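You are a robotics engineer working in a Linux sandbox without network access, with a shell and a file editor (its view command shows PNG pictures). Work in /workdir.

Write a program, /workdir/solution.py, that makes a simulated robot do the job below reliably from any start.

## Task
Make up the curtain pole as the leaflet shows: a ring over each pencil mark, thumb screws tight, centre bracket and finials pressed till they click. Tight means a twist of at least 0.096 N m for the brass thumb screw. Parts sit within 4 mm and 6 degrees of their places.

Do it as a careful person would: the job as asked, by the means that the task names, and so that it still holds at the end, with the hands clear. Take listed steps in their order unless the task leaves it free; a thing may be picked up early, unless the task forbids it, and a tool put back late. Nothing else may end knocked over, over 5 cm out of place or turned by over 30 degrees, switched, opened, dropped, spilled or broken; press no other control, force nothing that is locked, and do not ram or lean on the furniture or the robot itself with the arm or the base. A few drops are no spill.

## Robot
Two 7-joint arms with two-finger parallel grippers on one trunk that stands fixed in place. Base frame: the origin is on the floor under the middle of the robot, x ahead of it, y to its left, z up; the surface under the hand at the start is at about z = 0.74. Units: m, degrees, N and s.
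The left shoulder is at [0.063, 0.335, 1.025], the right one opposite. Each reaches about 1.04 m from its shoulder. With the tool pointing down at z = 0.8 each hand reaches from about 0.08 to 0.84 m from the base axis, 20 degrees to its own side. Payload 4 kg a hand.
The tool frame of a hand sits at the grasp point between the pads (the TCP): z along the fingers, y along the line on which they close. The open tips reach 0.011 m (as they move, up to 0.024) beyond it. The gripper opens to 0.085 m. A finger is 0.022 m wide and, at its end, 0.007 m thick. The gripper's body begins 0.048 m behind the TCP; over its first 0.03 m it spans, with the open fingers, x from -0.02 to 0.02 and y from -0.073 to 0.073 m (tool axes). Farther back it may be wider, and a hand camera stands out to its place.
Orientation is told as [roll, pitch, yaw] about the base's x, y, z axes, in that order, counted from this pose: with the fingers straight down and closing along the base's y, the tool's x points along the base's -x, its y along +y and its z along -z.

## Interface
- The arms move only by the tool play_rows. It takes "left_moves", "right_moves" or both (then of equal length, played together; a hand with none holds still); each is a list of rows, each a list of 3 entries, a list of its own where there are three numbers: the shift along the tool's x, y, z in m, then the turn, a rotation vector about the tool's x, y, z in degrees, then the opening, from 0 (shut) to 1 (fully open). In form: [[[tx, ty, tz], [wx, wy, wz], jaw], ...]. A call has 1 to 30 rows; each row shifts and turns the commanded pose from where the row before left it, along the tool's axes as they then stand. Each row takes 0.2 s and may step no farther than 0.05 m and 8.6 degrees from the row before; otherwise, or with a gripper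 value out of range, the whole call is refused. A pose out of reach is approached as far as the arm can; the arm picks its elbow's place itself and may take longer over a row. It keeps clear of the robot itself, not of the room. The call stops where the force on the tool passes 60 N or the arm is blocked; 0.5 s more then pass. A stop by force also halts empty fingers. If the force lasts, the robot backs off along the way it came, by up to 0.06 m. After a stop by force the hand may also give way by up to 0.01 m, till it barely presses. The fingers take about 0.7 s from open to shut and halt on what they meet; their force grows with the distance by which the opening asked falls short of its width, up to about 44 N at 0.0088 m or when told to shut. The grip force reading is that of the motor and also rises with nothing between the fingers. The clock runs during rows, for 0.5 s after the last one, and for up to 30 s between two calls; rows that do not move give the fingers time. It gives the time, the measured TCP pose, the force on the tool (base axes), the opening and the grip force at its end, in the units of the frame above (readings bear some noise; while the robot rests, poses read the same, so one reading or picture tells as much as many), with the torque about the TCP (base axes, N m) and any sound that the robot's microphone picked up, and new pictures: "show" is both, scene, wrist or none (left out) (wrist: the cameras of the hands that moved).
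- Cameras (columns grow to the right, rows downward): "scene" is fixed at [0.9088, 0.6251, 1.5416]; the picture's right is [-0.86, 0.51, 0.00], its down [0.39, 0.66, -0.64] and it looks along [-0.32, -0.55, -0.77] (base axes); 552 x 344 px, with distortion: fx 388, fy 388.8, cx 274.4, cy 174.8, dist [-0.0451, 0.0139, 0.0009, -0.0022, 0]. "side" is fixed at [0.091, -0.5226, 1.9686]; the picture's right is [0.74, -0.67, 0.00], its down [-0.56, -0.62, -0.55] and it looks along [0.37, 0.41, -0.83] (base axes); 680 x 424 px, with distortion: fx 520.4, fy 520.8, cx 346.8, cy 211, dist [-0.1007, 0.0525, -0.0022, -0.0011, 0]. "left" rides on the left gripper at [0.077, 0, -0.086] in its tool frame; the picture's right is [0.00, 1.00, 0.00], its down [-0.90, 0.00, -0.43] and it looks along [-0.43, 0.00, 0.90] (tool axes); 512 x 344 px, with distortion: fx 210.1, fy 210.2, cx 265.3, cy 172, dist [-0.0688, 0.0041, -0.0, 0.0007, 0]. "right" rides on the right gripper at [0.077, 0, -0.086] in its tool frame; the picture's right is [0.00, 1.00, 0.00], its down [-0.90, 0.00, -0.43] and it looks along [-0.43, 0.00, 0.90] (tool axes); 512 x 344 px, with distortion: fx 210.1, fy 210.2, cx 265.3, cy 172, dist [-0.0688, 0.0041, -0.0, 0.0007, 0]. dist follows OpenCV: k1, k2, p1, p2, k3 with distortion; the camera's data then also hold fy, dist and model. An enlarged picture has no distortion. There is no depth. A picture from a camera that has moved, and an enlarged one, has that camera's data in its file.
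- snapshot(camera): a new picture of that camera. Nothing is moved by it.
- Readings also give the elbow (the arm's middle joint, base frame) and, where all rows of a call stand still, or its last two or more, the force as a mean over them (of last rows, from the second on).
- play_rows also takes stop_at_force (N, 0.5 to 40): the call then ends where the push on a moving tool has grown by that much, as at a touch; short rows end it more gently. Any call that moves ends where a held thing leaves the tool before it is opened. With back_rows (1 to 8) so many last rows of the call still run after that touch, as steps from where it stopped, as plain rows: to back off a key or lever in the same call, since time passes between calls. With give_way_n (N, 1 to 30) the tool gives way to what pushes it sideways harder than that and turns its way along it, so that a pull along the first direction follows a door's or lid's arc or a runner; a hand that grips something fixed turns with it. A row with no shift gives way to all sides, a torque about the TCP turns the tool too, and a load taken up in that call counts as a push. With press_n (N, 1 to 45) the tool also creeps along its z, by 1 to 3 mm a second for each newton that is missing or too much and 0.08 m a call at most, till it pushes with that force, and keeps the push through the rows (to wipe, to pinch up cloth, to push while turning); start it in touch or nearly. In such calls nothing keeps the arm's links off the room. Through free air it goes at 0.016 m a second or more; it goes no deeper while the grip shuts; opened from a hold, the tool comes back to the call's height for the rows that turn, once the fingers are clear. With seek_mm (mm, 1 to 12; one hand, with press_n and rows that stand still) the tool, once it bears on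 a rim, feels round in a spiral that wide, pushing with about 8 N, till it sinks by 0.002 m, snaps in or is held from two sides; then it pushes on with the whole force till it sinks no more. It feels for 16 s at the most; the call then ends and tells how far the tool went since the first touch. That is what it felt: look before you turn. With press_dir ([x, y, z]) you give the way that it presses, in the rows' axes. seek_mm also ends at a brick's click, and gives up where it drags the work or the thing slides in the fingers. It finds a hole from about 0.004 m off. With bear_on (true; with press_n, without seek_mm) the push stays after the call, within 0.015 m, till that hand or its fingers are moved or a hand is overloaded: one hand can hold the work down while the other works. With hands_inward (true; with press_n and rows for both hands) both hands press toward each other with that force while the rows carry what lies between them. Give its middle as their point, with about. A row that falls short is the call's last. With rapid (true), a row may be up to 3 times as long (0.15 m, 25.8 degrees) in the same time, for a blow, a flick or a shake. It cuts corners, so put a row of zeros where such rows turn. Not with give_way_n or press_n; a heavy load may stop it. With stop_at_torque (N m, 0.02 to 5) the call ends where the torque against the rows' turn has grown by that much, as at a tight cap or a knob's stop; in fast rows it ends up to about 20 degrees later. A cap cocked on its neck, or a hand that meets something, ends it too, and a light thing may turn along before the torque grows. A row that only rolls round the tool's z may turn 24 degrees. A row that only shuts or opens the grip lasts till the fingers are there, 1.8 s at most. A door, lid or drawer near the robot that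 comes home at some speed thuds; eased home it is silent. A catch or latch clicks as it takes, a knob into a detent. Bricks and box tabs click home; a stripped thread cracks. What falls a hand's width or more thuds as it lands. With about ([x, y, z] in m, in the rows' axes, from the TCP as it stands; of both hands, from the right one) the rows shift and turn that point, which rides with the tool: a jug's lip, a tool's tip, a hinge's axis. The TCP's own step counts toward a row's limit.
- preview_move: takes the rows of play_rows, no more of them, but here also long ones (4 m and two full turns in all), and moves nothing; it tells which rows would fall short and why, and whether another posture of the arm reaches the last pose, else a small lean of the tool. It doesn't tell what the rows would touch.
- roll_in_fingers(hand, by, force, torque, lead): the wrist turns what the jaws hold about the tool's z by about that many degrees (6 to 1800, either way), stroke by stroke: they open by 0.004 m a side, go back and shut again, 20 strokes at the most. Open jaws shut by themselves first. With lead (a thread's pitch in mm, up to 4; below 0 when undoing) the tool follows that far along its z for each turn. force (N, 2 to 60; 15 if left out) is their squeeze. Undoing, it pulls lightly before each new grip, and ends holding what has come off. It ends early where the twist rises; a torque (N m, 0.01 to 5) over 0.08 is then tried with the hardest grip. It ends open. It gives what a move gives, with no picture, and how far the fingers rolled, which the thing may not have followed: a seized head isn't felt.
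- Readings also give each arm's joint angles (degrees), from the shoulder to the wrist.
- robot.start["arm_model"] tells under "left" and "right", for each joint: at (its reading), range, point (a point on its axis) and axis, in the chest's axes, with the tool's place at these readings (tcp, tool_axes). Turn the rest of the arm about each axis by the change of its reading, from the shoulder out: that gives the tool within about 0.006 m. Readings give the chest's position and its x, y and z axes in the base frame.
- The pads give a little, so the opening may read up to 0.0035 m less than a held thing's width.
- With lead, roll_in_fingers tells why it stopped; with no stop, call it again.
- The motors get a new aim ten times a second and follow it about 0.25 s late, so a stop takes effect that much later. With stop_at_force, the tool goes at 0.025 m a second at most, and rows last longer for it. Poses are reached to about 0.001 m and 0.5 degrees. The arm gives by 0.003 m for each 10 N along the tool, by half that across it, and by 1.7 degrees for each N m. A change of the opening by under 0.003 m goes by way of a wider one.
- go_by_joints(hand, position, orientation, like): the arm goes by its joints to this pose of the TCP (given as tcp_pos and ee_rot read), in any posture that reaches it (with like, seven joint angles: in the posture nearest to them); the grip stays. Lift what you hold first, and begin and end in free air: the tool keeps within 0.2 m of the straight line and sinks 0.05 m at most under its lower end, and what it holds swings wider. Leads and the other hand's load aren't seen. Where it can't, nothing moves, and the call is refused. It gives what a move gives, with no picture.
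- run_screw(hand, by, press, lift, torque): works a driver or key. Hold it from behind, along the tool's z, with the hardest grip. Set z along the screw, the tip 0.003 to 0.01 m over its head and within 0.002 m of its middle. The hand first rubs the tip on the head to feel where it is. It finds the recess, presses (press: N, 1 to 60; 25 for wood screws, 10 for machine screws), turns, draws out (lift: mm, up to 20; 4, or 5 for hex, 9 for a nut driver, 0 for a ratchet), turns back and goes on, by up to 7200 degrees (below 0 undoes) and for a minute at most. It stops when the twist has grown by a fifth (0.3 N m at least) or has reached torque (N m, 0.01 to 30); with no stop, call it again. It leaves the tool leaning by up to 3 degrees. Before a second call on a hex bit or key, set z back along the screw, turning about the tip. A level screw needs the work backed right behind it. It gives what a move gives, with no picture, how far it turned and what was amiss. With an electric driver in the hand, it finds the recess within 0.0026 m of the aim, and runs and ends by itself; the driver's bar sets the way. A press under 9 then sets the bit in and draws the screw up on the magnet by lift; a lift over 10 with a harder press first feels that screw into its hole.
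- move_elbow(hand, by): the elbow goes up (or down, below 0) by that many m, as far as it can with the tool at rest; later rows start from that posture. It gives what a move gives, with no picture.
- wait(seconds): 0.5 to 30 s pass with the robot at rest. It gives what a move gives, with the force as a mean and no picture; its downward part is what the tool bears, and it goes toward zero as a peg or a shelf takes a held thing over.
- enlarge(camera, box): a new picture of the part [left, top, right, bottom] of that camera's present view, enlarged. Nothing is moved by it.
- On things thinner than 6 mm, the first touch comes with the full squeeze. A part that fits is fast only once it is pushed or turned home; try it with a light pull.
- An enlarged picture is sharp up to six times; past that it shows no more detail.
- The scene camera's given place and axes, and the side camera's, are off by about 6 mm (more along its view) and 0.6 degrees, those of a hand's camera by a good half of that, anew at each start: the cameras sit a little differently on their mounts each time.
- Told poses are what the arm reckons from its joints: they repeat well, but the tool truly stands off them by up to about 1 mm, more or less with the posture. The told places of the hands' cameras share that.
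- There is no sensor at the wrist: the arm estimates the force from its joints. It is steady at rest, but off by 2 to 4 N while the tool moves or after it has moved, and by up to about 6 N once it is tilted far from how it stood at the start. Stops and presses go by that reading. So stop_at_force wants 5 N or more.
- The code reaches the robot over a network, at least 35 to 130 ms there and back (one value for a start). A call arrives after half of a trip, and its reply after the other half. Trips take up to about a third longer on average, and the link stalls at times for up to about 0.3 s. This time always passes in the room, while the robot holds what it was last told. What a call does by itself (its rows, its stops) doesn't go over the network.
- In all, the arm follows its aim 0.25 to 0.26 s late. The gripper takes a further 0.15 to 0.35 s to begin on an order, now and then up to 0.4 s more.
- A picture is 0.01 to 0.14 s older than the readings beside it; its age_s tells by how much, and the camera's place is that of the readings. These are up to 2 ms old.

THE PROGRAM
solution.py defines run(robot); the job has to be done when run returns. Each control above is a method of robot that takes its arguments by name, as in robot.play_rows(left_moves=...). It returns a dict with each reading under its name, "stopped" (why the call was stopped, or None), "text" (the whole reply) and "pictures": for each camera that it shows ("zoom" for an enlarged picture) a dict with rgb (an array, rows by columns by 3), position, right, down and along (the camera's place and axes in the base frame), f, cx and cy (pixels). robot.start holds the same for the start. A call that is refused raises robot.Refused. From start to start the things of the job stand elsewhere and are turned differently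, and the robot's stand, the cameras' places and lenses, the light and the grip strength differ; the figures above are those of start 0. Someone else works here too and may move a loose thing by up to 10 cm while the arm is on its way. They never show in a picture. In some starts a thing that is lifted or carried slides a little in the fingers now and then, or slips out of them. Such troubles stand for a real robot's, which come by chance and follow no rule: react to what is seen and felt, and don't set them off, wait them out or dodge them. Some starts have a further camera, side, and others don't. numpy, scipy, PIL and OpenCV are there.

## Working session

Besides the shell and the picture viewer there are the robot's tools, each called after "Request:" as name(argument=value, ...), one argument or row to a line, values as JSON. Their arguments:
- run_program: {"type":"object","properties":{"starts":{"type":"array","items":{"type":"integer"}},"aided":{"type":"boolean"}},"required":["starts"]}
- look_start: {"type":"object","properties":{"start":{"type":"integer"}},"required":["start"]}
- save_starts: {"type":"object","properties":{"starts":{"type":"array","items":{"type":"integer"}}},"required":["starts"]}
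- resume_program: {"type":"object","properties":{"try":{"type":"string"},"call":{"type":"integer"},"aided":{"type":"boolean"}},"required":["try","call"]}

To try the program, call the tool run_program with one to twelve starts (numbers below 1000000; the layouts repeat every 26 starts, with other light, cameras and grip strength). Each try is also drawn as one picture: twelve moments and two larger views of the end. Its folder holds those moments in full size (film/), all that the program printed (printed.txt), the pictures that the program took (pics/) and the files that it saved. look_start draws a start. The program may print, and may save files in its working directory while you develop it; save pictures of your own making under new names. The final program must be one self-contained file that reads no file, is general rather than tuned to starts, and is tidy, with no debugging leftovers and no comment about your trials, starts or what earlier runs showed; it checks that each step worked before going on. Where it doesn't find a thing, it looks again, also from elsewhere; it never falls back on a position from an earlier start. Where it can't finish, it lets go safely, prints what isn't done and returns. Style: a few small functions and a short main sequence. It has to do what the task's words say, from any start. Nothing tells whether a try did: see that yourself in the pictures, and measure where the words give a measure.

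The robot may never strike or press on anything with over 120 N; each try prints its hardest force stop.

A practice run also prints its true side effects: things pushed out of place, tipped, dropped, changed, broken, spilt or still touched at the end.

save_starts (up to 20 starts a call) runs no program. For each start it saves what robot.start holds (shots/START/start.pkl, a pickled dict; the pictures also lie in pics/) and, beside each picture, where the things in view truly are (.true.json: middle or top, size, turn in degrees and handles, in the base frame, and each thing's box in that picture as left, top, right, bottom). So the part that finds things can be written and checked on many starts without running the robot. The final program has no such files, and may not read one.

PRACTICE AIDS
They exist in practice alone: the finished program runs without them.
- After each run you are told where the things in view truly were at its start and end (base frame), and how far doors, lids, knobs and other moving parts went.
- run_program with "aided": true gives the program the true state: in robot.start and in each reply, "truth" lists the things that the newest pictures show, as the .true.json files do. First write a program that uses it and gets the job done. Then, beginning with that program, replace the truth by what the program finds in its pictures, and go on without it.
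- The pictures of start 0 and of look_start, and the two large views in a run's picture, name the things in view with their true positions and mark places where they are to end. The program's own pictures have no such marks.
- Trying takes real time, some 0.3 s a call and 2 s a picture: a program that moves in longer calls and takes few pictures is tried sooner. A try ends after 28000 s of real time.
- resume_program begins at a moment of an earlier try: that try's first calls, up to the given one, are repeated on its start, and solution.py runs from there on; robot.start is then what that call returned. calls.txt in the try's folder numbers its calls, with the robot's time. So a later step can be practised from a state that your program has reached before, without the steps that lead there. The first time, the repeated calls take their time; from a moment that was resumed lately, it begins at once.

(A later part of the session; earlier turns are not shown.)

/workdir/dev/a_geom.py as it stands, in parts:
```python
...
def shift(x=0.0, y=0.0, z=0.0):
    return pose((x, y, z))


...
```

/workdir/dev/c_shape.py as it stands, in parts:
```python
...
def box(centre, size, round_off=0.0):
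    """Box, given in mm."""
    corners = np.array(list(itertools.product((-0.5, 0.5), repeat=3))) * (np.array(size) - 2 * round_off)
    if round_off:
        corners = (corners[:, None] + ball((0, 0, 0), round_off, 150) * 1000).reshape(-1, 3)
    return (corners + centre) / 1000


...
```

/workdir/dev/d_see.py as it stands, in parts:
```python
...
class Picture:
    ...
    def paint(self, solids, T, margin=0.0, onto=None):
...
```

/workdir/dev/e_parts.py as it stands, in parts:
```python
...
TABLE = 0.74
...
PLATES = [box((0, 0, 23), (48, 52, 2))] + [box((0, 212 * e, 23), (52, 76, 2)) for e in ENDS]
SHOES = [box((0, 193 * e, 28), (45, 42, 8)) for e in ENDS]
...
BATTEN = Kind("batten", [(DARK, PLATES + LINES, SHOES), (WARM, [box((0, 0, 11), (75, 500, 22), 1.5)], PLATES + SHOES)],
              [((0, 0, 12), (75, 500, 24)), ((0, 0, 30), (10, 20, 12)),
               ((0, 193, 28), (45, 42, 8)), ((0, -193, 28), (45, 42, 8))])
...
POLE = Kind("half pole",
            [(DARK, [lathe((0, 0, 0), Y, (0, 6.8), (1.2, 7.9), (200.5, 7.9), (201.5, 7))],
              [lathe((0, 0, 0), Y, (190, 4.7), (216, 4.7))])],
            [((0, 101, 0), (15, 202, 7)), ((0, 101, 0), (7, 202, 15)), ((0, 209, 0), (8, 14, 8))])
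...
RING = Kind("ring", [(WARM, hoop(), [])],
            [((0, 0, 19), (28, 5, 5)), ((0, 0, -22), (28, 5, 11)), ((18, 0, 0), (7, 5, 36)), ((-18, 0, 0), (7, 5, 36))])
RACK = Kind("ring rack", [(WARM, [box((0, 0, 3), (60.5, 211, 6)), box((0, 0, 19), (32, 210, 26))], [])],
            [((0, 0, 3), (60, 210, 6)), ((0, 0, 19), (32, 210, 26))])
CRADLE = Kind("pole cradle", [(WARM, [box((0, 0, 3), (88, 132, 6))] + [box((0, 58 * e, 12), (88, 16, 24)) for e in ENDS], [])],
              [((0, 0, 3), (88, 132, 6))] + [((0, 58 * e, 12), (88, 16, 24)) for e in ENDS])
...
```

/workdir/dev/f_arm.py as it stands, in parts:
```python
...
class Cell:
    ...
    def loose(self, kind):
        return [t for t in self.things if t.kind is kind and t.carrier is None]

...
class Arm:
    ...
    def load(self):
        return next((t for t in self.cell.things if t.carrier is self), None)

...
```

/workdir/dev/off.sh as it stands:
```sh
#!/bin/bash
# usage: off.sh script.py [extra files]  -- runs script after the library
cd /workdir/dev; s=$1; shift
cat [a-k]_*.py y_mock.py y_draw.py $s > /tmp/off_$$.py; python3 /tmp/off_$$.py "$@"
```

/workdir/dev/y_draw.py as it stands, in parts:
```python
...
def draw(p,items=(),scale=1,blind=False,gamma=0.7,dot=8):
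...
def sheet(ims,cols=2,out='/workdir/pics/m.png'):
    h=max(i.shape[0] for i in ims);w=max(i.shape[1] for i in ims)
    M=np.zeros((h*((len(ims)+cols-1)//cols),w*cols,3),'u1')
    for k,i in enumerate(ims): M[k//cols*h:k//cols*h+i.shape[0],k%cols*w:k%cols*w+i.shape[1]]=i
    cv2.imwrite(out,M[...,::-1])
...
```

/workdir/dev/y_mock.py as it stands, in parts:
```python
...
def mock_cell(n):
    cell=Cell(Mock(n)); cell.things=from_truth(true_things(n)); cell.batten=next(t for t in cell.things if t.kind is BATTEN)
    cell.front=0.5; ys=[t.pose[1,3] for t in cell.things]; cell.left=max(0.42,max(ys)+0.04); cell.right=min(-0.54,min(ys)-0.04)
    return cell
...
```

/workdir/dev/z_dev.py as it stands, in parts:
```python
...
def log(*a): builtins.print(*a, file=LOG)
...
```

Request:
run_program(
  starts=[104,105,107,109,112,114,117,122],
)

```text
start 104: the program ran to its end; ended at 35 s after 19 calls; force stops 0; side effects: none; picture: runs/028_start104/film.png
truly, at the start (base frame, m): oak batten middle [0.783, 0.087, 0.758], turned -91.0 degrees; half pole middle [0.586, -0.022, 0.764], turned -162.0 degrees; end bracket middle [0.855, 0.058, 0.779], turned -6.0 degrees; half pole middle [0.637, -0.011, 0.764], turned -162.0 degrees; end bracket middle [0.644, -0.224, 0.779], turned 24.0 degrees; brass curtain ring middle [0.585, 0.444, 0.778], turned -91.0 degrees; brass curtain ring middle [0.584, 0.41, 0.778], turned -91.0 degrees; brass curtain ring middle [0.584, 0.376, 0.778], turned -91.0 degrees; brass curtain ring middle [0.583, 0.342, 0.778], turned -91.0 degrees; brass curtain ring middle [0.583, 0.308, 0.778], turned -91.0 degrees; brass curtain ring middle [0.582, 0.274, 0.778], turned -91.0 degrees; centre bracket middle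 [0.661, -0.435, 0.781], turned -133.0 degrees; brass thumb screw middle [0.578, 0.217, 0.751], turned 67.0 degrees; brass ball finial middle [0.704, -0.262, 0.765], turned -95.0 degrees; brass thumb screw middle [0.716, 0.28, 0.751], turned 172.0 degrees; brass ball finial middle [0.764, -0.284, 0.765], turned 104.0 degrees
truly, at the end (base frame, m): oak batten middle [0.783, 0.087, 0.758], turned -91.0 degrees; half pole middle [0.586, -0.022, 0.764], turned -162.0 degrees; end bracket middle [0.855, 0.058, 0.779], turned -6.0 degrees; half pole middle [0.637, -0.011, 0.764], turned -162.0 degrees; end bracket middle [0.644, -0.224, 0.779], turned 24.0 degrees; brass curtain ring middle [0.585, 0.444, 0.778], turned -91.0 degrees; brass curtain ring middle [0.584, 0.41, 0.778], turned -91.0 degrees; brass curtain ring middle [0.584, 0.376, 0.778], turned -91.0 degrees; brass curtain ring middle [0.583, 0.342, 0.778], turned -91.0 degrees; brass curtain ring middle [0.583, 0.308, 0.778], turned -91.0 degrees; brass curtain ring middle [0.582, 0.274, 0.778], turned -91.0 degrees; centre bracket middle [0.661, -0.435, 0.781], turned -133.0 degrees; brass thumb screw middle [0.578, 0.217, 0.751], turned 67.0 degrees; brass ball finial middle [0.704, -0.262, 0.765], turned -95.0 degrees; brass thumb screw middle [0.716, 0.28, 0.751], turned 172.0 degrees; brass ball finial middle [0.764, -0.284, 0.765], turned 104.0 degrees

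start 105: the program ran to its end; ended at 35 s after 19 calls; force stops 0; side effects: none; picture: runs/028_start105/film.png
truly, at the start (base frame, m): oak batten middle [0.775, -0.169, 0.758], turned 91.0 degrees; half pole middle [0.62, -0.084, 0.764], turned -173.0 degrees; end bracket middle [0.665, -0.363, 0.779], turned 57.0 degrees; half pole middle [0.672, -0.083, 0.764], turned -173.0 degrees; end bracket middle [0.692, -0.276, 0.779], turned -36.0 degrees; brass curtain ring middle [0.562, 0.263, 0.778], turned -87.0 degrees; brass curtain ring middle [0.564, 0.229, 0.778], turned -87.0 degrees; brass curtain ring middle [0.565, 0.194, 0.778], turned -87.0 degrees; brass curtain ring middle [0.567, 0.161, 0.778], turned -87.0 degrees; brass curtain ring middle [0.568, 0.127, 0.778], turned -87.0 degrees; brass curtain ring middle [0.57, 0.093, 0.778], turned -87.0 degrees; centre bracket middle [0.658, -0.52, 0.781], turned -145.0 degrees; brass thumb screw middle [0.524, 0.323, 0.751], turned -86.0 degrees; brass ball finial middle [0.569, -0.293, 0.765], turned 135.0 degrees; brass thumb screw middle [0.757, 0.204, 0.751], turned 111.0 degrees; brass ball finial middle [0.571, -0.41, 0.765], turned -113.0 degrees
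truly, at the end (base frame, m): oak batten middle [0.775, -0.169, 0.758], turned 91.0 degrees; half pole middle [0.62, -0.084, 0.764], turned -173.0 degrees; end bracket middle [0.665, -0.363, 0.779], turned 57.0 degrees; half pole middle [0.672, -0.083, 0.764], turned -173.0 degrees; end bracket middle [0.692, -0.276, 0.779], turned -36.0 degrees; brass curtain ring middle [0.562, 0.263, 0.778], turned -87.0 degrees; brass curtain ring middle [0.564, 0.229, 0.778], turned -87.0 degrees; brass curtain ring middle [0.565, 0.194, 0.778], turned -87.0 degrees; brass curtain ring middle [0.567, 0.161, 0.778], turned -87.0 degrees; brass curtain ring middle [0.568, 0.127, 0.778], turned -87.0 degrees; brass curtain ring middle [0.57, 0.093, 0.778], turned -87.0 degrees; centre bracket middle [0.658, -0.52, 0.781], turned -145.0 degrees; brass thumb screw middle [0.524, 0.323, 0.751], turned -86.0 degrees; brass ball finial middle [0.569, -0.293, 0.765], turned 135.0 degrees; brass thumb screw middle [0.757, 0.204, 0.751], turned 111.0 degrees; brass ball finial middle [0.571, -0.41, 0.765], turned -113.0 degrees

start 107: the program ran to its end; ended at 34 s after 20 calls; force stops 0; side effects: none; picture: runs/028_start107/film.png
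truly, at the start (base frame, m): oak batten middle [0.834, -0.227, 0.758], turned 83.0 degrees; half pole middle [0.632, -0.123, 0.764], turned -177.0 degrees; end bracket middle [0.617, -0.552, 0.779], turned -46.0 degrees; half pole middle [0.684, -0.127, 0.764], turned -177.0 degrees; end bracket middle [0.711, -0.373, 0.779], turned -160.0 degrees; brass curtain ring middle [0.642, 0.213, 0.778], turned -86.0 degrees; brass curtain ring middle [0.644, 0.179, 0.778], turned -86.0 degrees; brass curtain ring middle [0.646, 0.145, 0.778], turned -86.0 degrees; brass curtain ring middle [0.648, 0.111, 0.778], turned -86.0 degrees; brass curtain ring middle [0.65, 0.077, 0.778], turned -86.0 degrees; brass curtain ring middle [0.652, 0.043, 0.778], turned -86.0 degrees; centre bracket middle [0.646, -0.63, 0.781], turned -55.0 degrees; brass thumb screw middle [0.655, 0.31, 0.751], turned 92.0 degrees; brass ball finial middle [0.614, -0.327, 0.765], turned -133.0 degrees; brass thumb screw middle [0.57, 0.148, 0.751], turned 46.0 degrees; brass ball finial middle [0.584, -0.266, 0.765], turned 171.0 degrees
truly, at the end (base frame, m): oak batten middle [0.834, -0.227, 0.758], turned 83.0 degrees; half pole middle [0.632, -0.123, 0.764], turned -177.0 degrees; end bracket middle [0.617, -0.552, 0.779], turned -46.0 degrees; half pole middle [0.684, -0.127, 0.764], turned -177.0 degrees; end bracket middle [0.711, -0.373, 0.779], turned -160.0 degrees; brass curtain ring middle [0.642, 0.213, 0.778], turned -86.0 degrees; brass curtain ring middle [0.644, 0.179, 0.778], turned -86.0 degrees; brass curtain ring middle [0.646, 0.145, 0.778], turned -86.0 degrees; brass curtain ring middle [0.648, 0.111, 0.778], turned -86.0 degrees; brass curtain ring middle [0.65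, 0.077, 0.778], turned -86.0 degrees; brass curtain ring middle [0.652, 0.043, 0.778], turned -86.0 degrees; centre bracket middle [0.646, -0.63, 0.781], turned -55.0 degrees; brass thumb screw middle [0.655, 0.31, 0.751], turned 92.0 degrees; brass ball finial middle [0.614, -0.327, 0.765], turned -133.0 degrees; brass thumb screw middle [0.57, 0.148, 0.751], turned 46.0 degrees; brass ball finial middle [0.584, -0.266, 0.765], turned 171.0 degrees

start 109: the program ran to its end; ended at 35 s after 18 calls; force stops 0; side effects: none; picture: runs/028_start109/film.png
truly, at the start (base frame, m): oak batten middle [0.781, -0.051, 0.758], turned -77.0 degrees; half pole middle [0.569, -0.057, 0.764], turned 168.0 degrees; end bracket middle [0.779, -0.388, 0.779], turned -71.0 degrees; half pole middle [0.619, -0.074, 0.764], turned 168.0 degrees; end bracket middle [0.593, -0.293, 0.779], turned 87.0 degrees; brass curtain ring middle [0.581, 0.354, 0.778], turned -86.0 degrees; brass curtain ring middle [0.583, 0.32, 0.778], turned -86.0 degrees; brass curtain ring middle [0.585, 0.286, 0.778], turned -86.0 degrees; brass curtain ring middle [0.588, 0.253, 0.778], turned -86.0 degrees; brass curtain ring middle [0.59, 0.219, 0.778], turned -86.0 degrees; brass curtain ring middle [0.593, 0.185, 0.778], turned -86.0 degrees; centre bracket middle [0.594, -0.426, 0.781], turned -66.0 degrees; brass thumb screw middle [0.781, 0.247, 0.751], turned 159.0 degrees; brass ball finial middle [0.635, -0.232, 0.765], turned 176.0 degrees; brass thumb screw middle [0.656, 0.236, 0.751], turned 127.0 degrees; brass ball finial middle [0.686, -0.405, 0.765], turned 153.0 degrees
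truly, at the end (base frame, m): oak batten middle [0.781, -0.051, 0.758], turned -77.0 degrees; half pole middle [0.569, -0.057, 0.764], turned 168.0 degrees; end bracket middle [0.779, -0.388, 0.779], turned -71.0 degrees; half pole middle [0.619, -0.074, 0.764], turned 168.0 degrees; end bracket middle [0.593, -0.293, 0.779], turned 87.0 degrees; brass curtain ring middle [0.581, 0.354, 0.778], turned -86.0 degrees; brass curtain ring middle [0.583, 0.32, 0.778], turned -86.0 degrees; brass curtain ring middle [0.585, 0.286, 0.778], turned -86.0 degrees; brass curtain ring middle [0.588, 0.253, 0.778], turned -86.0 degrees; brass curtain ring middle [0.59, 0.219, 0.778], turned -86.0 degrees; brass curtain ring middle [0.593, 0.185, 0.778], turned -86.0 degrees; centre bracket middle [0.594, -0.426, 0.781], turned -66.0 degrees; brass thumb screw middle [0.781, 0.247, 0.751], turned 159.0 degrees; brass ball finial middle [0.635, -0.232, 0.765], turned 176.0 degrees; brass thumb screw middle [0.656, 0.236, 0.751], turned 127.0 degrees; brass ball finial middle [0.686, -0.405, 0.765], turned 153.0 degrees

start 112: the program ran to its end; ended at 36 s after 19 calls; force stops 0; side effects: none; picture: runs/028_start112/film.png
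truly, at the start (base frame, m): oak batten middle [0.809, 0.015, 0.758], turned -90.0 degrees; half pole middle [0.58, 0.001, 0.764], turned -180.0 degrees; end bracket middle [0.698, -0.251, 0.779], turned 17.0 degrees; half pole middle [0.633, -0.004, 0.764], turned -180.0 degrees; end bracket middle [0.579, -0.167, 0.779], turned 50.0 degrees; brass curtain ring middle [0.57, 0.344, 0.778], turned -79.0 degrees; brass curtain ring middle [0.577, 0.311, 0.778], turned -79.0 degrees; brass curtain ring middle [0.583, 0.277, 0.778], turned -79.0 degrees; brass curtain ring middle [0.589, 0.244, 0.778], turned -79.0 degrees; brass curtain ring middle [0.595, 0.211, 0.778], turned -79.0 degrees; brass curtain ring middle [0.601, 0.177, 0.778], turned -79.0 degrees; centre bracket middle [0.642, -0.195, 0.781], turned -77.0 degrees; brass thumb screw middle [0.758, 0.316, 0.751], turned 81.0 degrees; brass ball finial middle [0.708, -0.043, 0.765], turned 138.0 degrees; brass thumb screw middle [0.735, 0.338, 0.751], turned -153.0 degrees; brass ball finial middle [0.681, -0.306, 0.765], turned 94.0 degrees
truly, at the end (base frame, m): oak batten middle [0.809, 0.015, 0.758], turned -90.0 degrees; half pole middle [0.58, 0.001, 0.764], turned -180.0 degrees; end bracket middle [0.698, -0.251, 0.779], turned 17.0 degrees; half pole middle [0.633, -0.004, 0.764], turned -180.0 degrees; end bracket middle [0.579, -0.167, 0.779], turned 50.0 degrees; brass curtain ring middle [0.57, 0.344, 0.778], turned -79.0 degrees; brass curtain ring middle [0.577, 0.311, 0.778], turned -79.0 degrees; brass curtain ring middle [0.583, 0.277, 0.778], turned -79.0 degrees; brass curtain ring middle [0.589, 0.244, 0.778], turned -79.0 degrees; brass curtain ring middle [0.595, 0.211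, 0.778], turned -79.0 degrees; brass curtain ring middle [0.601, 0.177, 0.778], turned -79.0 degrees; centre bracket middle [0.642, -0.195, 0.781], turned -77.0 degrees; brass thumb screw middle [0.758, 0.316, 0.751], turned 81.0 degrees; brass ball finial middle [0.708, -0.043, 0.765], turned 138.0 degrees; brass thumb screw middle [0.735, 0.338, 0.751], turned -153.0 degrees; brass ball finial middle [0.681, -0.306, 0.765], turned 94.0 degrees

start 114: the program ran to its end; ended at 33 s after 18 calls; force stops 0; side effects: none; picture: runs/028_start114/film.png
truly, at the start (base frame, m): oak batten middle [0.857, -0.108, 0.758], turned 98.0 degrees; half pole middle [0.656, -0.094, 0.764], turned -156.0 degrees; end bracket middle [0.773, -0.563, 0.779], turned -28.0 degrees; half pole middle [0.706, -0.079, 0.764], turned -156.0 degrees; end bracket middle [0.669, -0.332, 0.779], turned 120.0 degrees; brass curtain ring middle [0.607, 0.27, 0.778], turned -89.0 degrees; brass curtain ring middle [0.608, 0.236, 0.778], turned -89.0 degrees; brass curtain ring middle [0.608, 0.202, 0.778], turned -89.0 degrees; brass curtain ring middle [0.609, 0.168, 0.778], turned -89.0 degrees; brass curtain ring middle [0.61, 0.134, 0.778], turned -89.0 degrees; brass curtain ring middle [0.61, 0.1, 0.778], turned -89.0 degrees; centre bracket middle [0.68, -0.412, 0.781], turned 164.0 degrees; brass thumb screw middle [0.635, 0.351, 0.751], turned 82.0 degrees; brass ball finial middle [0.704, -0.247, 0.765], turned 66.0 degrees; brass thumb screw middle [0.62, 0.05, 0.751], turned 78.0 degrees; brass ball finial middle [0.654, -0.499, 0.765], turned 34.0 degrees
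truly, at the end (base frame, m): oak batten middle [0.857, -0.108, 0.758], turned 98.0 degrees; half pole middle [0.656, -0.094, 0.764], turned -156.0 degrees; end bracket middle [0.773, -0.563, 0.779], turned -28.0 degrees; half pole middle [0.706, -0.079, 0.764], turned -156.0 degrees; end bracket middle [0.669, -0.332, 0.779], turned 120.0 degrees; brass curtain ring middle [0.607, 0.27, 0.778], turned -89.0 degrees; brass curtain ring middle [0.608, 0.236, 0.778], turned -89.0 degrees; brass curtain ring middle [0.608, 0.202, 0.778], turned -89.0 degrees; brass curtain ring middle [0.609, 0.168, 0.778], turned -89.0 degrees; brass curtain ring middle [0.61, 0.134, 0.778], turned -89.0 degrees; brass curtain ring middle [0.61, 0.1, 0.778], turned -89.0 degrees; centre bracket middle [0.68, -0.412, 0.781], turned 164.0 degrees; brass thumb screw middle [0.635, 0.351, 0.751], turned 82.0 degrees; brass ball finial middle [0.704, -0.247, 0.765], turned 66.0 degrees; brass thumb screw middle [0.62, 0.05, 0.751], turned 78.0 degrees; brass ball finial middle [0.654, -0.499, 0.765], turned 34.0 degrees

start 117: the program ran to its end; ended at 34 s after 18 calls; force stops 0; side effects: none; picture: runs/028_start117/film.png
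truly, at the start (base frame, m): oak batten middle [0.888, -0.1, 0.758], turned 89.0 degrees; half pole middle [0.7, -0.145, 0.764], turned -146.0 degrees; end bracket middle [0.654, -0.282, 0.779], turned -74.0 degrees; half pole middle [0.747, -0.121, 0.764], turned -146.0 degrees; end bracket middle [0.747, -0.381, 0.779], turned -126.0 degrees; brass curtain ring middle [0.673, 0.316, 0.778], turned -94.0 degrees; brass curtain ring middle [0.67, 0.282, 0.778], turned -94.0 degrees; brass curtain ring middle [0.668, 0.248, 0.778], turned -94.0 degrees; brass curtain ring middle [0.666, 0.214, 0.778], turned -94.0 degrees; brass curtain ring middle [0.663, 0.18, 0.778], turned -94.0 degrees; brass curtain ring middle [0.661, 0.146, 0.778], turned -94.0 degrees; centre bracket middle [0.727, -0.515, 0.781], turned -16.0 degrees; brass thumb screw middle [0.653, 0.374, 0.751], turned -74.0 degrees; brass ball finial middle [0.75, 0.055, 0.765], turned 148.0 degrees; brass thumb screw middle [0.627, 0.098, 0.751], turned 173.0 degrees; brass ball finial middle [0.664, -0.451, 0.765], turned 41.0 degrees
truly, at the end (base frame, m): oak batten middle [0.888, -0.1, 0.758], turned 89.0 degrees; half pole middle [0.7, -0.145, 0.764], turned -146.0 degrees; end bracket middle [0.654, -0.282, 0.779], turned -74.0 degrees; half pole middle [0.747, -0.121, 0.764], turned -146.0 degrees; end bracket middle [0.747, -0.381, 0.779], turned -126.0 degrees; brass curtain ring middle [0.673, 0.316, 0.778], turned -94.0 degrees; brass curtain ring middle [0.67, 0.282, 0.778], turned -94.0 degrees; brass curtain ring middle [0.668, 0.248, 0.778], turned -94.0 degrees; brass curtain ring middle [0.666, 0.214, 0.778], turned -94.0 degrees; brass curtain ring middle [0.663, 0.18,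 0.778], turned -94.0 degrees; brass curtain ring middle [0.661, 0.146, 0.778], turned -94.0 degrees; centre bracket middle [0.727, -0.515, 0.781], turned -16.0 degrees; brass thumb screw middle [0.653, 0.374, 0.751], turned -74.0 degrees; brass ball finial middle [0.75, 0.055, 0.765], turned 148.0 degrees; brass thumb screw middle [0.627, 0.098, 0.751], turned 173.0 degrees; brass ball finial middle [0.664, -0.451, 0.765], turned 41.0 degrees

start 122: the program ran to its end; ended at 33 s after 18 calls; force stops 0; side effects: none; picture: runs/028_start122/film.png
truly, at the start (base frame, m): oak batten middle [0.812, -0.124, 0.758], turned -104.0 degrees; half pole middle [0.576, -0.045, 0.764], turned 178.0 degrees; end bracket middle [0.564, -0.204, 0.779], turned 40.0 degrees; half pole middle [0.628, -0.053, 0.764], turned 178.0 degrees; end bracket middle [0.625, -0.269, 0.779], turned -97.0 degrees; brass curtain ring middle [0.599, 0.322, 0.778], turned -88.0 degrees; brass curtain ring middle [0.6, 0.288, 0.778], turned -88.0 degrees; brass curtain ring middle [0.601, 0.254, 0.778], turned -88.0 degrees; brass curtain ring middle [0.602, 0.22, 0.778], turned -88.0 degrees; brass curtain ring middle [0.603, 0.186, 0.778], turned -88.0 degrees; brass curtain ring middle [0.604, 0.152, 0.778], turned -88.0 degrees; centre bracket middle [0.548, -0.469, 0.781], turned -76.0 degrees; brass thumb screw middle [0.521, 0.258, 0.751], turned 127.0 degrees; brass ball finial middle [0.621, -0.472, 0.765], turned -129.0 degrees; brass thumb screw middle [0.682, -0.025, 0.751], turned 57.0 degrees; brass ball finial middle [0.682, -0.305, 0.765], turned -91.0 degrees
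truly, at the end (base frame, m): oak batten middle [0.812, -0.124, 0.758], turned -104.0 degrees; half pole middle [0.576, -0.045, 0.764], turned 178.0 degrees; end bracket middle [0.564, -0.204, 0.779], turned 40.0 degrees; half pole middle [0.628, -0.053, 0.764], turned 178.0 degrees; end bracket middle [0.625, -0.269, 0.779], turned -97.0 degrees; brass curtain ring middle [0.599, 0.322, 0.778], turned -88.0 degrees; brass curtain ring middle [0.6, 0.288, 0.778], turned -88.0 degrees; brass curtain ring middle [0.601, 0.254, 0.778], turned -88.0 degrees; brass curtain ring middle [0.602, 0.22, 0.778], turned -88.0 degrees; brass curtain ring middle [0.603, 0.186, 0.778], turned -88.0 degrees; brass curtain ring middle [0.604, 0.152, 0.778], turned -88.0 degrees; centre bracket middle [0.548, -0.469, 0.781], turned -76.0 degrees; brass thumb screw middle [0.521, 0.258, 0.751], turned 127.0 degrees; brass ball finial middle [0.621, -0.472, 0.765], turned -129.0 degrees; brass thumb screw middle [0.682, -0.025, 0.751], turned 57.0 degrees; brass ball finial middle [0.682, -0.305, 0.765], turned -91.0 degrees
```

```bash
cd /workdir/dev; grep -h -E "like|REF" ../runs/028_start104/log.txt | tr -d '\n' | sed 's/    like//g'; echo; cat > /tmp/v1.py <<'EOF'
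import glob
ims=[]
for n,ks in ((104,(0,3,5)),(107,(1,4,7)),(112,(0,2,5)),(117,(1,3,6))):
    fs=sorted(glob.glob(f'/workdir/runs/028_start{n}/p0*.pkl'))
    ims+=[draw(load(fs[k]),blind=True,gamma=1) for k in ks]
print(ims[0].shape); sheet(ims,3)
EOF
./off.sh /tmp/v1.py
```

```text
 [0, 0, -1, 0, 1, 0, -1] [-1, 0, -2, 0, 1, 0, -1] [0, -2, 0, 1, -2, 0, 1] [-3, 0, -4, 1, 1, 0, -2] [-1, -1, 0, 1, 0, 0, 0] [-1, -1, -2, 1, 0, 1, 0] [-2, -1, -3, 1, 1, 0, -1] [-1, 0, -1, 0, 1, -1, -1] [1, 0, 0, 0, 1, 0, -1] [1, 0, 2, 0, 0, 0, 0] [0, 0, 0, 0, 1, 0, 0]
(346, 512, 3)
```

View /workdir/pics/m.png

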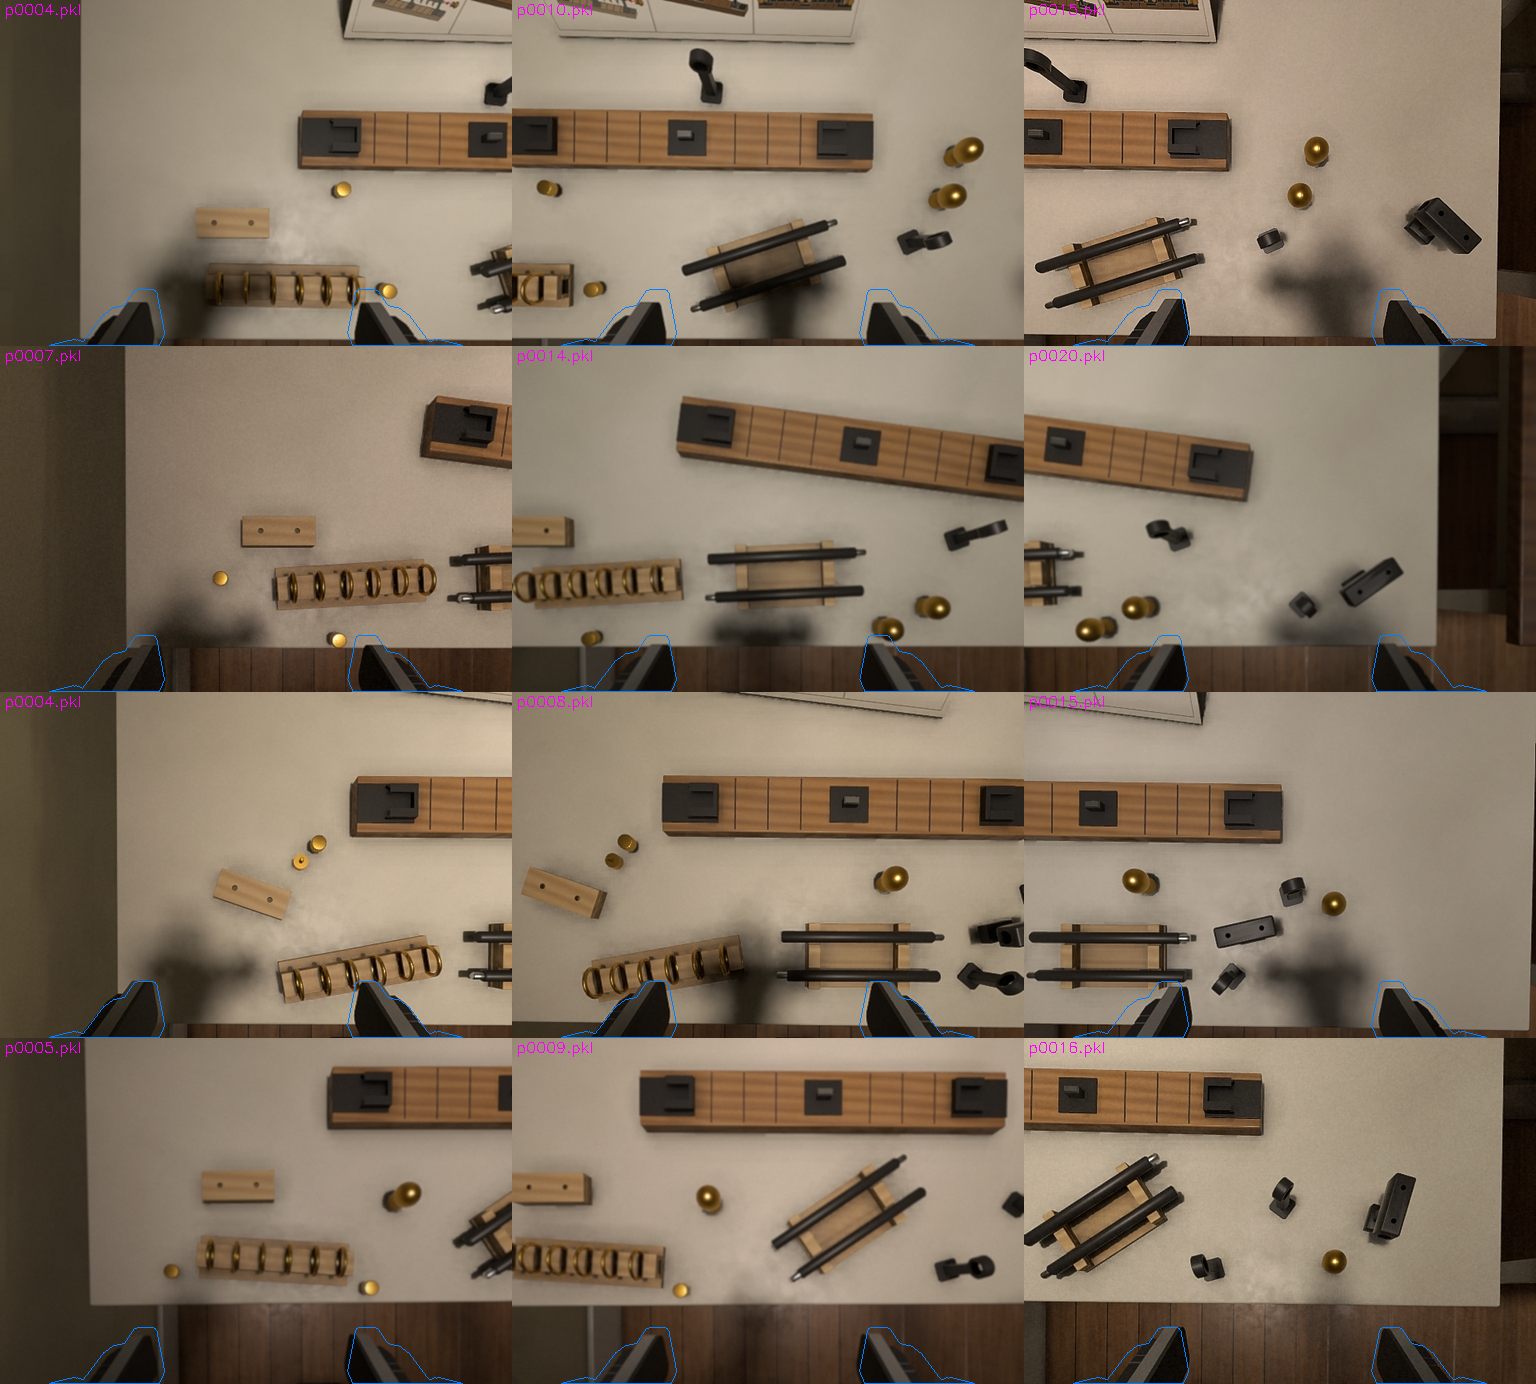

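```bash
cd /workdir/dev; cat > /tmp/c1.py <<'EOF'
import glob
def tones(p):
    rgb=np.log(cv2.GaussianBlur(p.rgb,(0,0),0.7)+4)
    flat=rgb[::4,::4].reshape(-1,3); level=flat[:,2]
    table=np.median(flat[level>np.quantile(level,0.6)],0)
    d=rgb-table
    return np.dstack([d[...,0]-d[...,2], d[...,1]-(d[...,0]+d[...,2])/2, -d[...,1]])
import collections
for n in (104,105,107,109,112,114,117,122):
    c=mock_cell(n%26); acc=collections.defaultdict(list)
    for f in sorted(glob.glob(f'/workdir/runs/028_start{n}/p0*.pkl')):
        p=load(f); t=tones(p); allm=np.zeros_like(p.blind)
        for th in c.things:
            m=p.paint(th.kind.solids,th.pose); allm|=m
            if th.kind is BATTEN: m=m&~p.paint(PLATES+SHOES,th.pose,0.004)
            if th.kind is CRADLE:
                for q in c.loose(POLE): m=m&~p.paint(POLE.solids,q.pose,0.004)
            if th.kind is RACK:
                for q in c.loose(RING): m=m&~p.paint(RING.solids,q.pose,0.003)
            e=cv2.erode(m,np.ones((7,7) if th.kind is not RING else (1,1),'u1'))&~p.blind
            acc[th.kind.name].append(t[e>0])
        tab=p.paint([box((700,-80,0),(220,900,0))],shift(z=TABLE))&~cv2.dilate(allm|p.blind,np.ones((15,15),'u1'))
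        acc['shadow'].append(t[(tab>0)&(t[...,2]>0.7)&(t[...,0]<0.35)]); acc['table'].append(t[(tab>0)&(t[...,2]<0.3)])
    if n in (104,107,117,122):
        print(n)
        for k,v in acc.items():
            v=np.vstack(v); print(f'  {k:15s}',' | '.join(' '.join(f'{x:5.2f}' for x in np.quantile(v[:,i],(0.1,0.5,0.9))) for i in range(3)))
EOF
./off.sh /tmp/c1.py
```

```text
104
  finial           0.75  1.29  1.58 |  0.20  0.38  0.49 |  0.35  0.87  1.17
  ring             0.36  0.49  1.18 |  0.03  0.06  0.26 |  0.34  0.76  1.76
  thumb screw      0.58  0.94  1.19 |  0.19  0.28  0.34 | -0.22  0.34  0.86
  centre bracket  -0.07 -0.02  0.12 | -0.04 -0.02  0.01 |  0.78  1.35  1.95
  end bracket     -0.03  0.06  0.16 | -0.03 -0.01  0.02 |  1.12  1.52  2.09
  half pole       -0.05  0.04  0.22 | -0.03 -0.01  0.02 |  0.89  1.45  1.78
  batten           0.47  0.54  0.60 |  0.01  0.03  0.04 |  0.36  0.45  0.59
  pole cradle      0.28  0.34  0.44 |  0.02  0.03  0.06 |  0.21  0.31  0.92
  ring rack        0.23  0.36  0.71 |  0.01  0.03  0.11 |  0.32  0.84  1.77
  shadow           0.03  0.05  0.12 | -0.01  0.01  0.02 |  0.72  0.83  1.15
  table           -0.01 -0.00  0.02 | -0.01  0.00  0.01 | -0.07  0.00  0.12
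107
  finial           0.69  1.33  1.57 |  0.18  0.39  0.49 |  0.39  0.99  1.50
  ring             0.37  0.70  1.30 |  0.03  0.12  0.30 |  0.38  0.79  1.52
  thumb screw      0.22  1.10  1.48 |  0.16  0.32  0.45 | -0.52  0.65  1.23
  centre bracket  -0.06 -0.01  0.06 | -0.03 -0.01  0.01 |  1.02  1.49  1.79
  end bracket     -0.04  0.03  0.09 | -0.02 -0.01  0.01 |  1.04  1.55  1.96
  half pole       -0.06  0.01  0.13 | -0.03 -0.02  0.00 |  0.81  1.37  1.60
  batten           0.48  0.56  0.61 |  0.01  0.03  0.04 |  0.39  0.49  0.75
  pole cradle      0.30  0.36  0.45 |  0.02  0.03  0.05 |  0.20  0.33  0.69
  ring rack        0.29  0.35  0.44 |  0.01  0.03  0.05 |  0.23  0.41  0.90
  shadow           0.02  0.05  0.22 | -0.01  0.01  0.02 |  0.72  0.81  1.07
  table           -0.01 -0.00  0.02 | -0.01 -0.00  0.01 | -0.07  0.01  0.17
117
  finial           0.57  1.26  1.59 |  0.14  0.36  0.50 |  0.28  0.87  1.23
  ring             0.34  0.58  1.12 |  0.03  0.08  0.25 |  0.32  0.70  1.47
  thumb screw      0.04  0.96  1.22 |  0.05  0.27  0.36 | -0.44  0.41  1.00
  centre bracket  -0.06  0.00  0.09 | -0.04 -0.01  0.02 |  0.92  1.47  1.75
  end bracket     -0.05  0.04  0.12 | -0.04 -0.01  0.03 |  0.94  1.53  2.02
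  half pole       -0.06  0.01  0.13 | -0.03 -0.02  0.01 |  0.72  1.26  1.52
  batten           0.46  0.57  0.63 |  0.01  0.03  0.05 |  0.37  0.48  1.07
  pole cradle      0.32  0.37  0.44 |  0.02  0.04  0.06 |  0.17  0.31  0.61
  ring rack        0.29  0.34  0.43 |  0.01  0.02  0.05 |  0.25  0.40  0.73
  shadow           0.13  0.24  0.32 | -0.04 -0.03  0.03 |  0.74  0.90  1.19
  table           -0.02 -0.00  0.02 | -0.01 -0.00  0.01 | -0.08 -0.01  0.14
122
  finial           0.70  1.31  1.63 |  0.18  0.39  0.52 |  0.29  0.92  1.30
  ring             0.34  0.67  1.27 |  0.02  0.10  0.28 |  0.30  0.78  2.05
  thumb screw      0.23  0.95  1.17 |  0.13  0.28  0.33 | -0.38  0.45  1.02
  centre bracket  -0.05  0.05  0.18 | -0.04 -0.01  0.02 |  0.83  1.59  2.34
  end bracket     -0.03  0.07  0.16 | -0.03 -0.00  0.02 |  1.10  1.62  2.40
  half pole       -0.05  0.04  0.27 | -0.03 -0.01  0.02 |  0.89  1.45  2.33
  batten           0.47  0.56  0.62 |  0.01  0.03  0.05 |  0.39  0.49  0.75
  pole cradle      0.28  0.35  0.43 |  0.02  0.03  0.05 |  0.24  0.37  1.26
  ring rack        0.28  0.35  0.55 |  0.01  0.03  0.07 |  0.25  0.59  1.52
  shadow           0.02  0.05  0.17 | -0.00  0.01  0.03 |  0.73  0.88  1.22
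  table           -0.01 -0.00  0.02 | -0.00  0.00  0.01 | -0.08 -0.01  0.10
```

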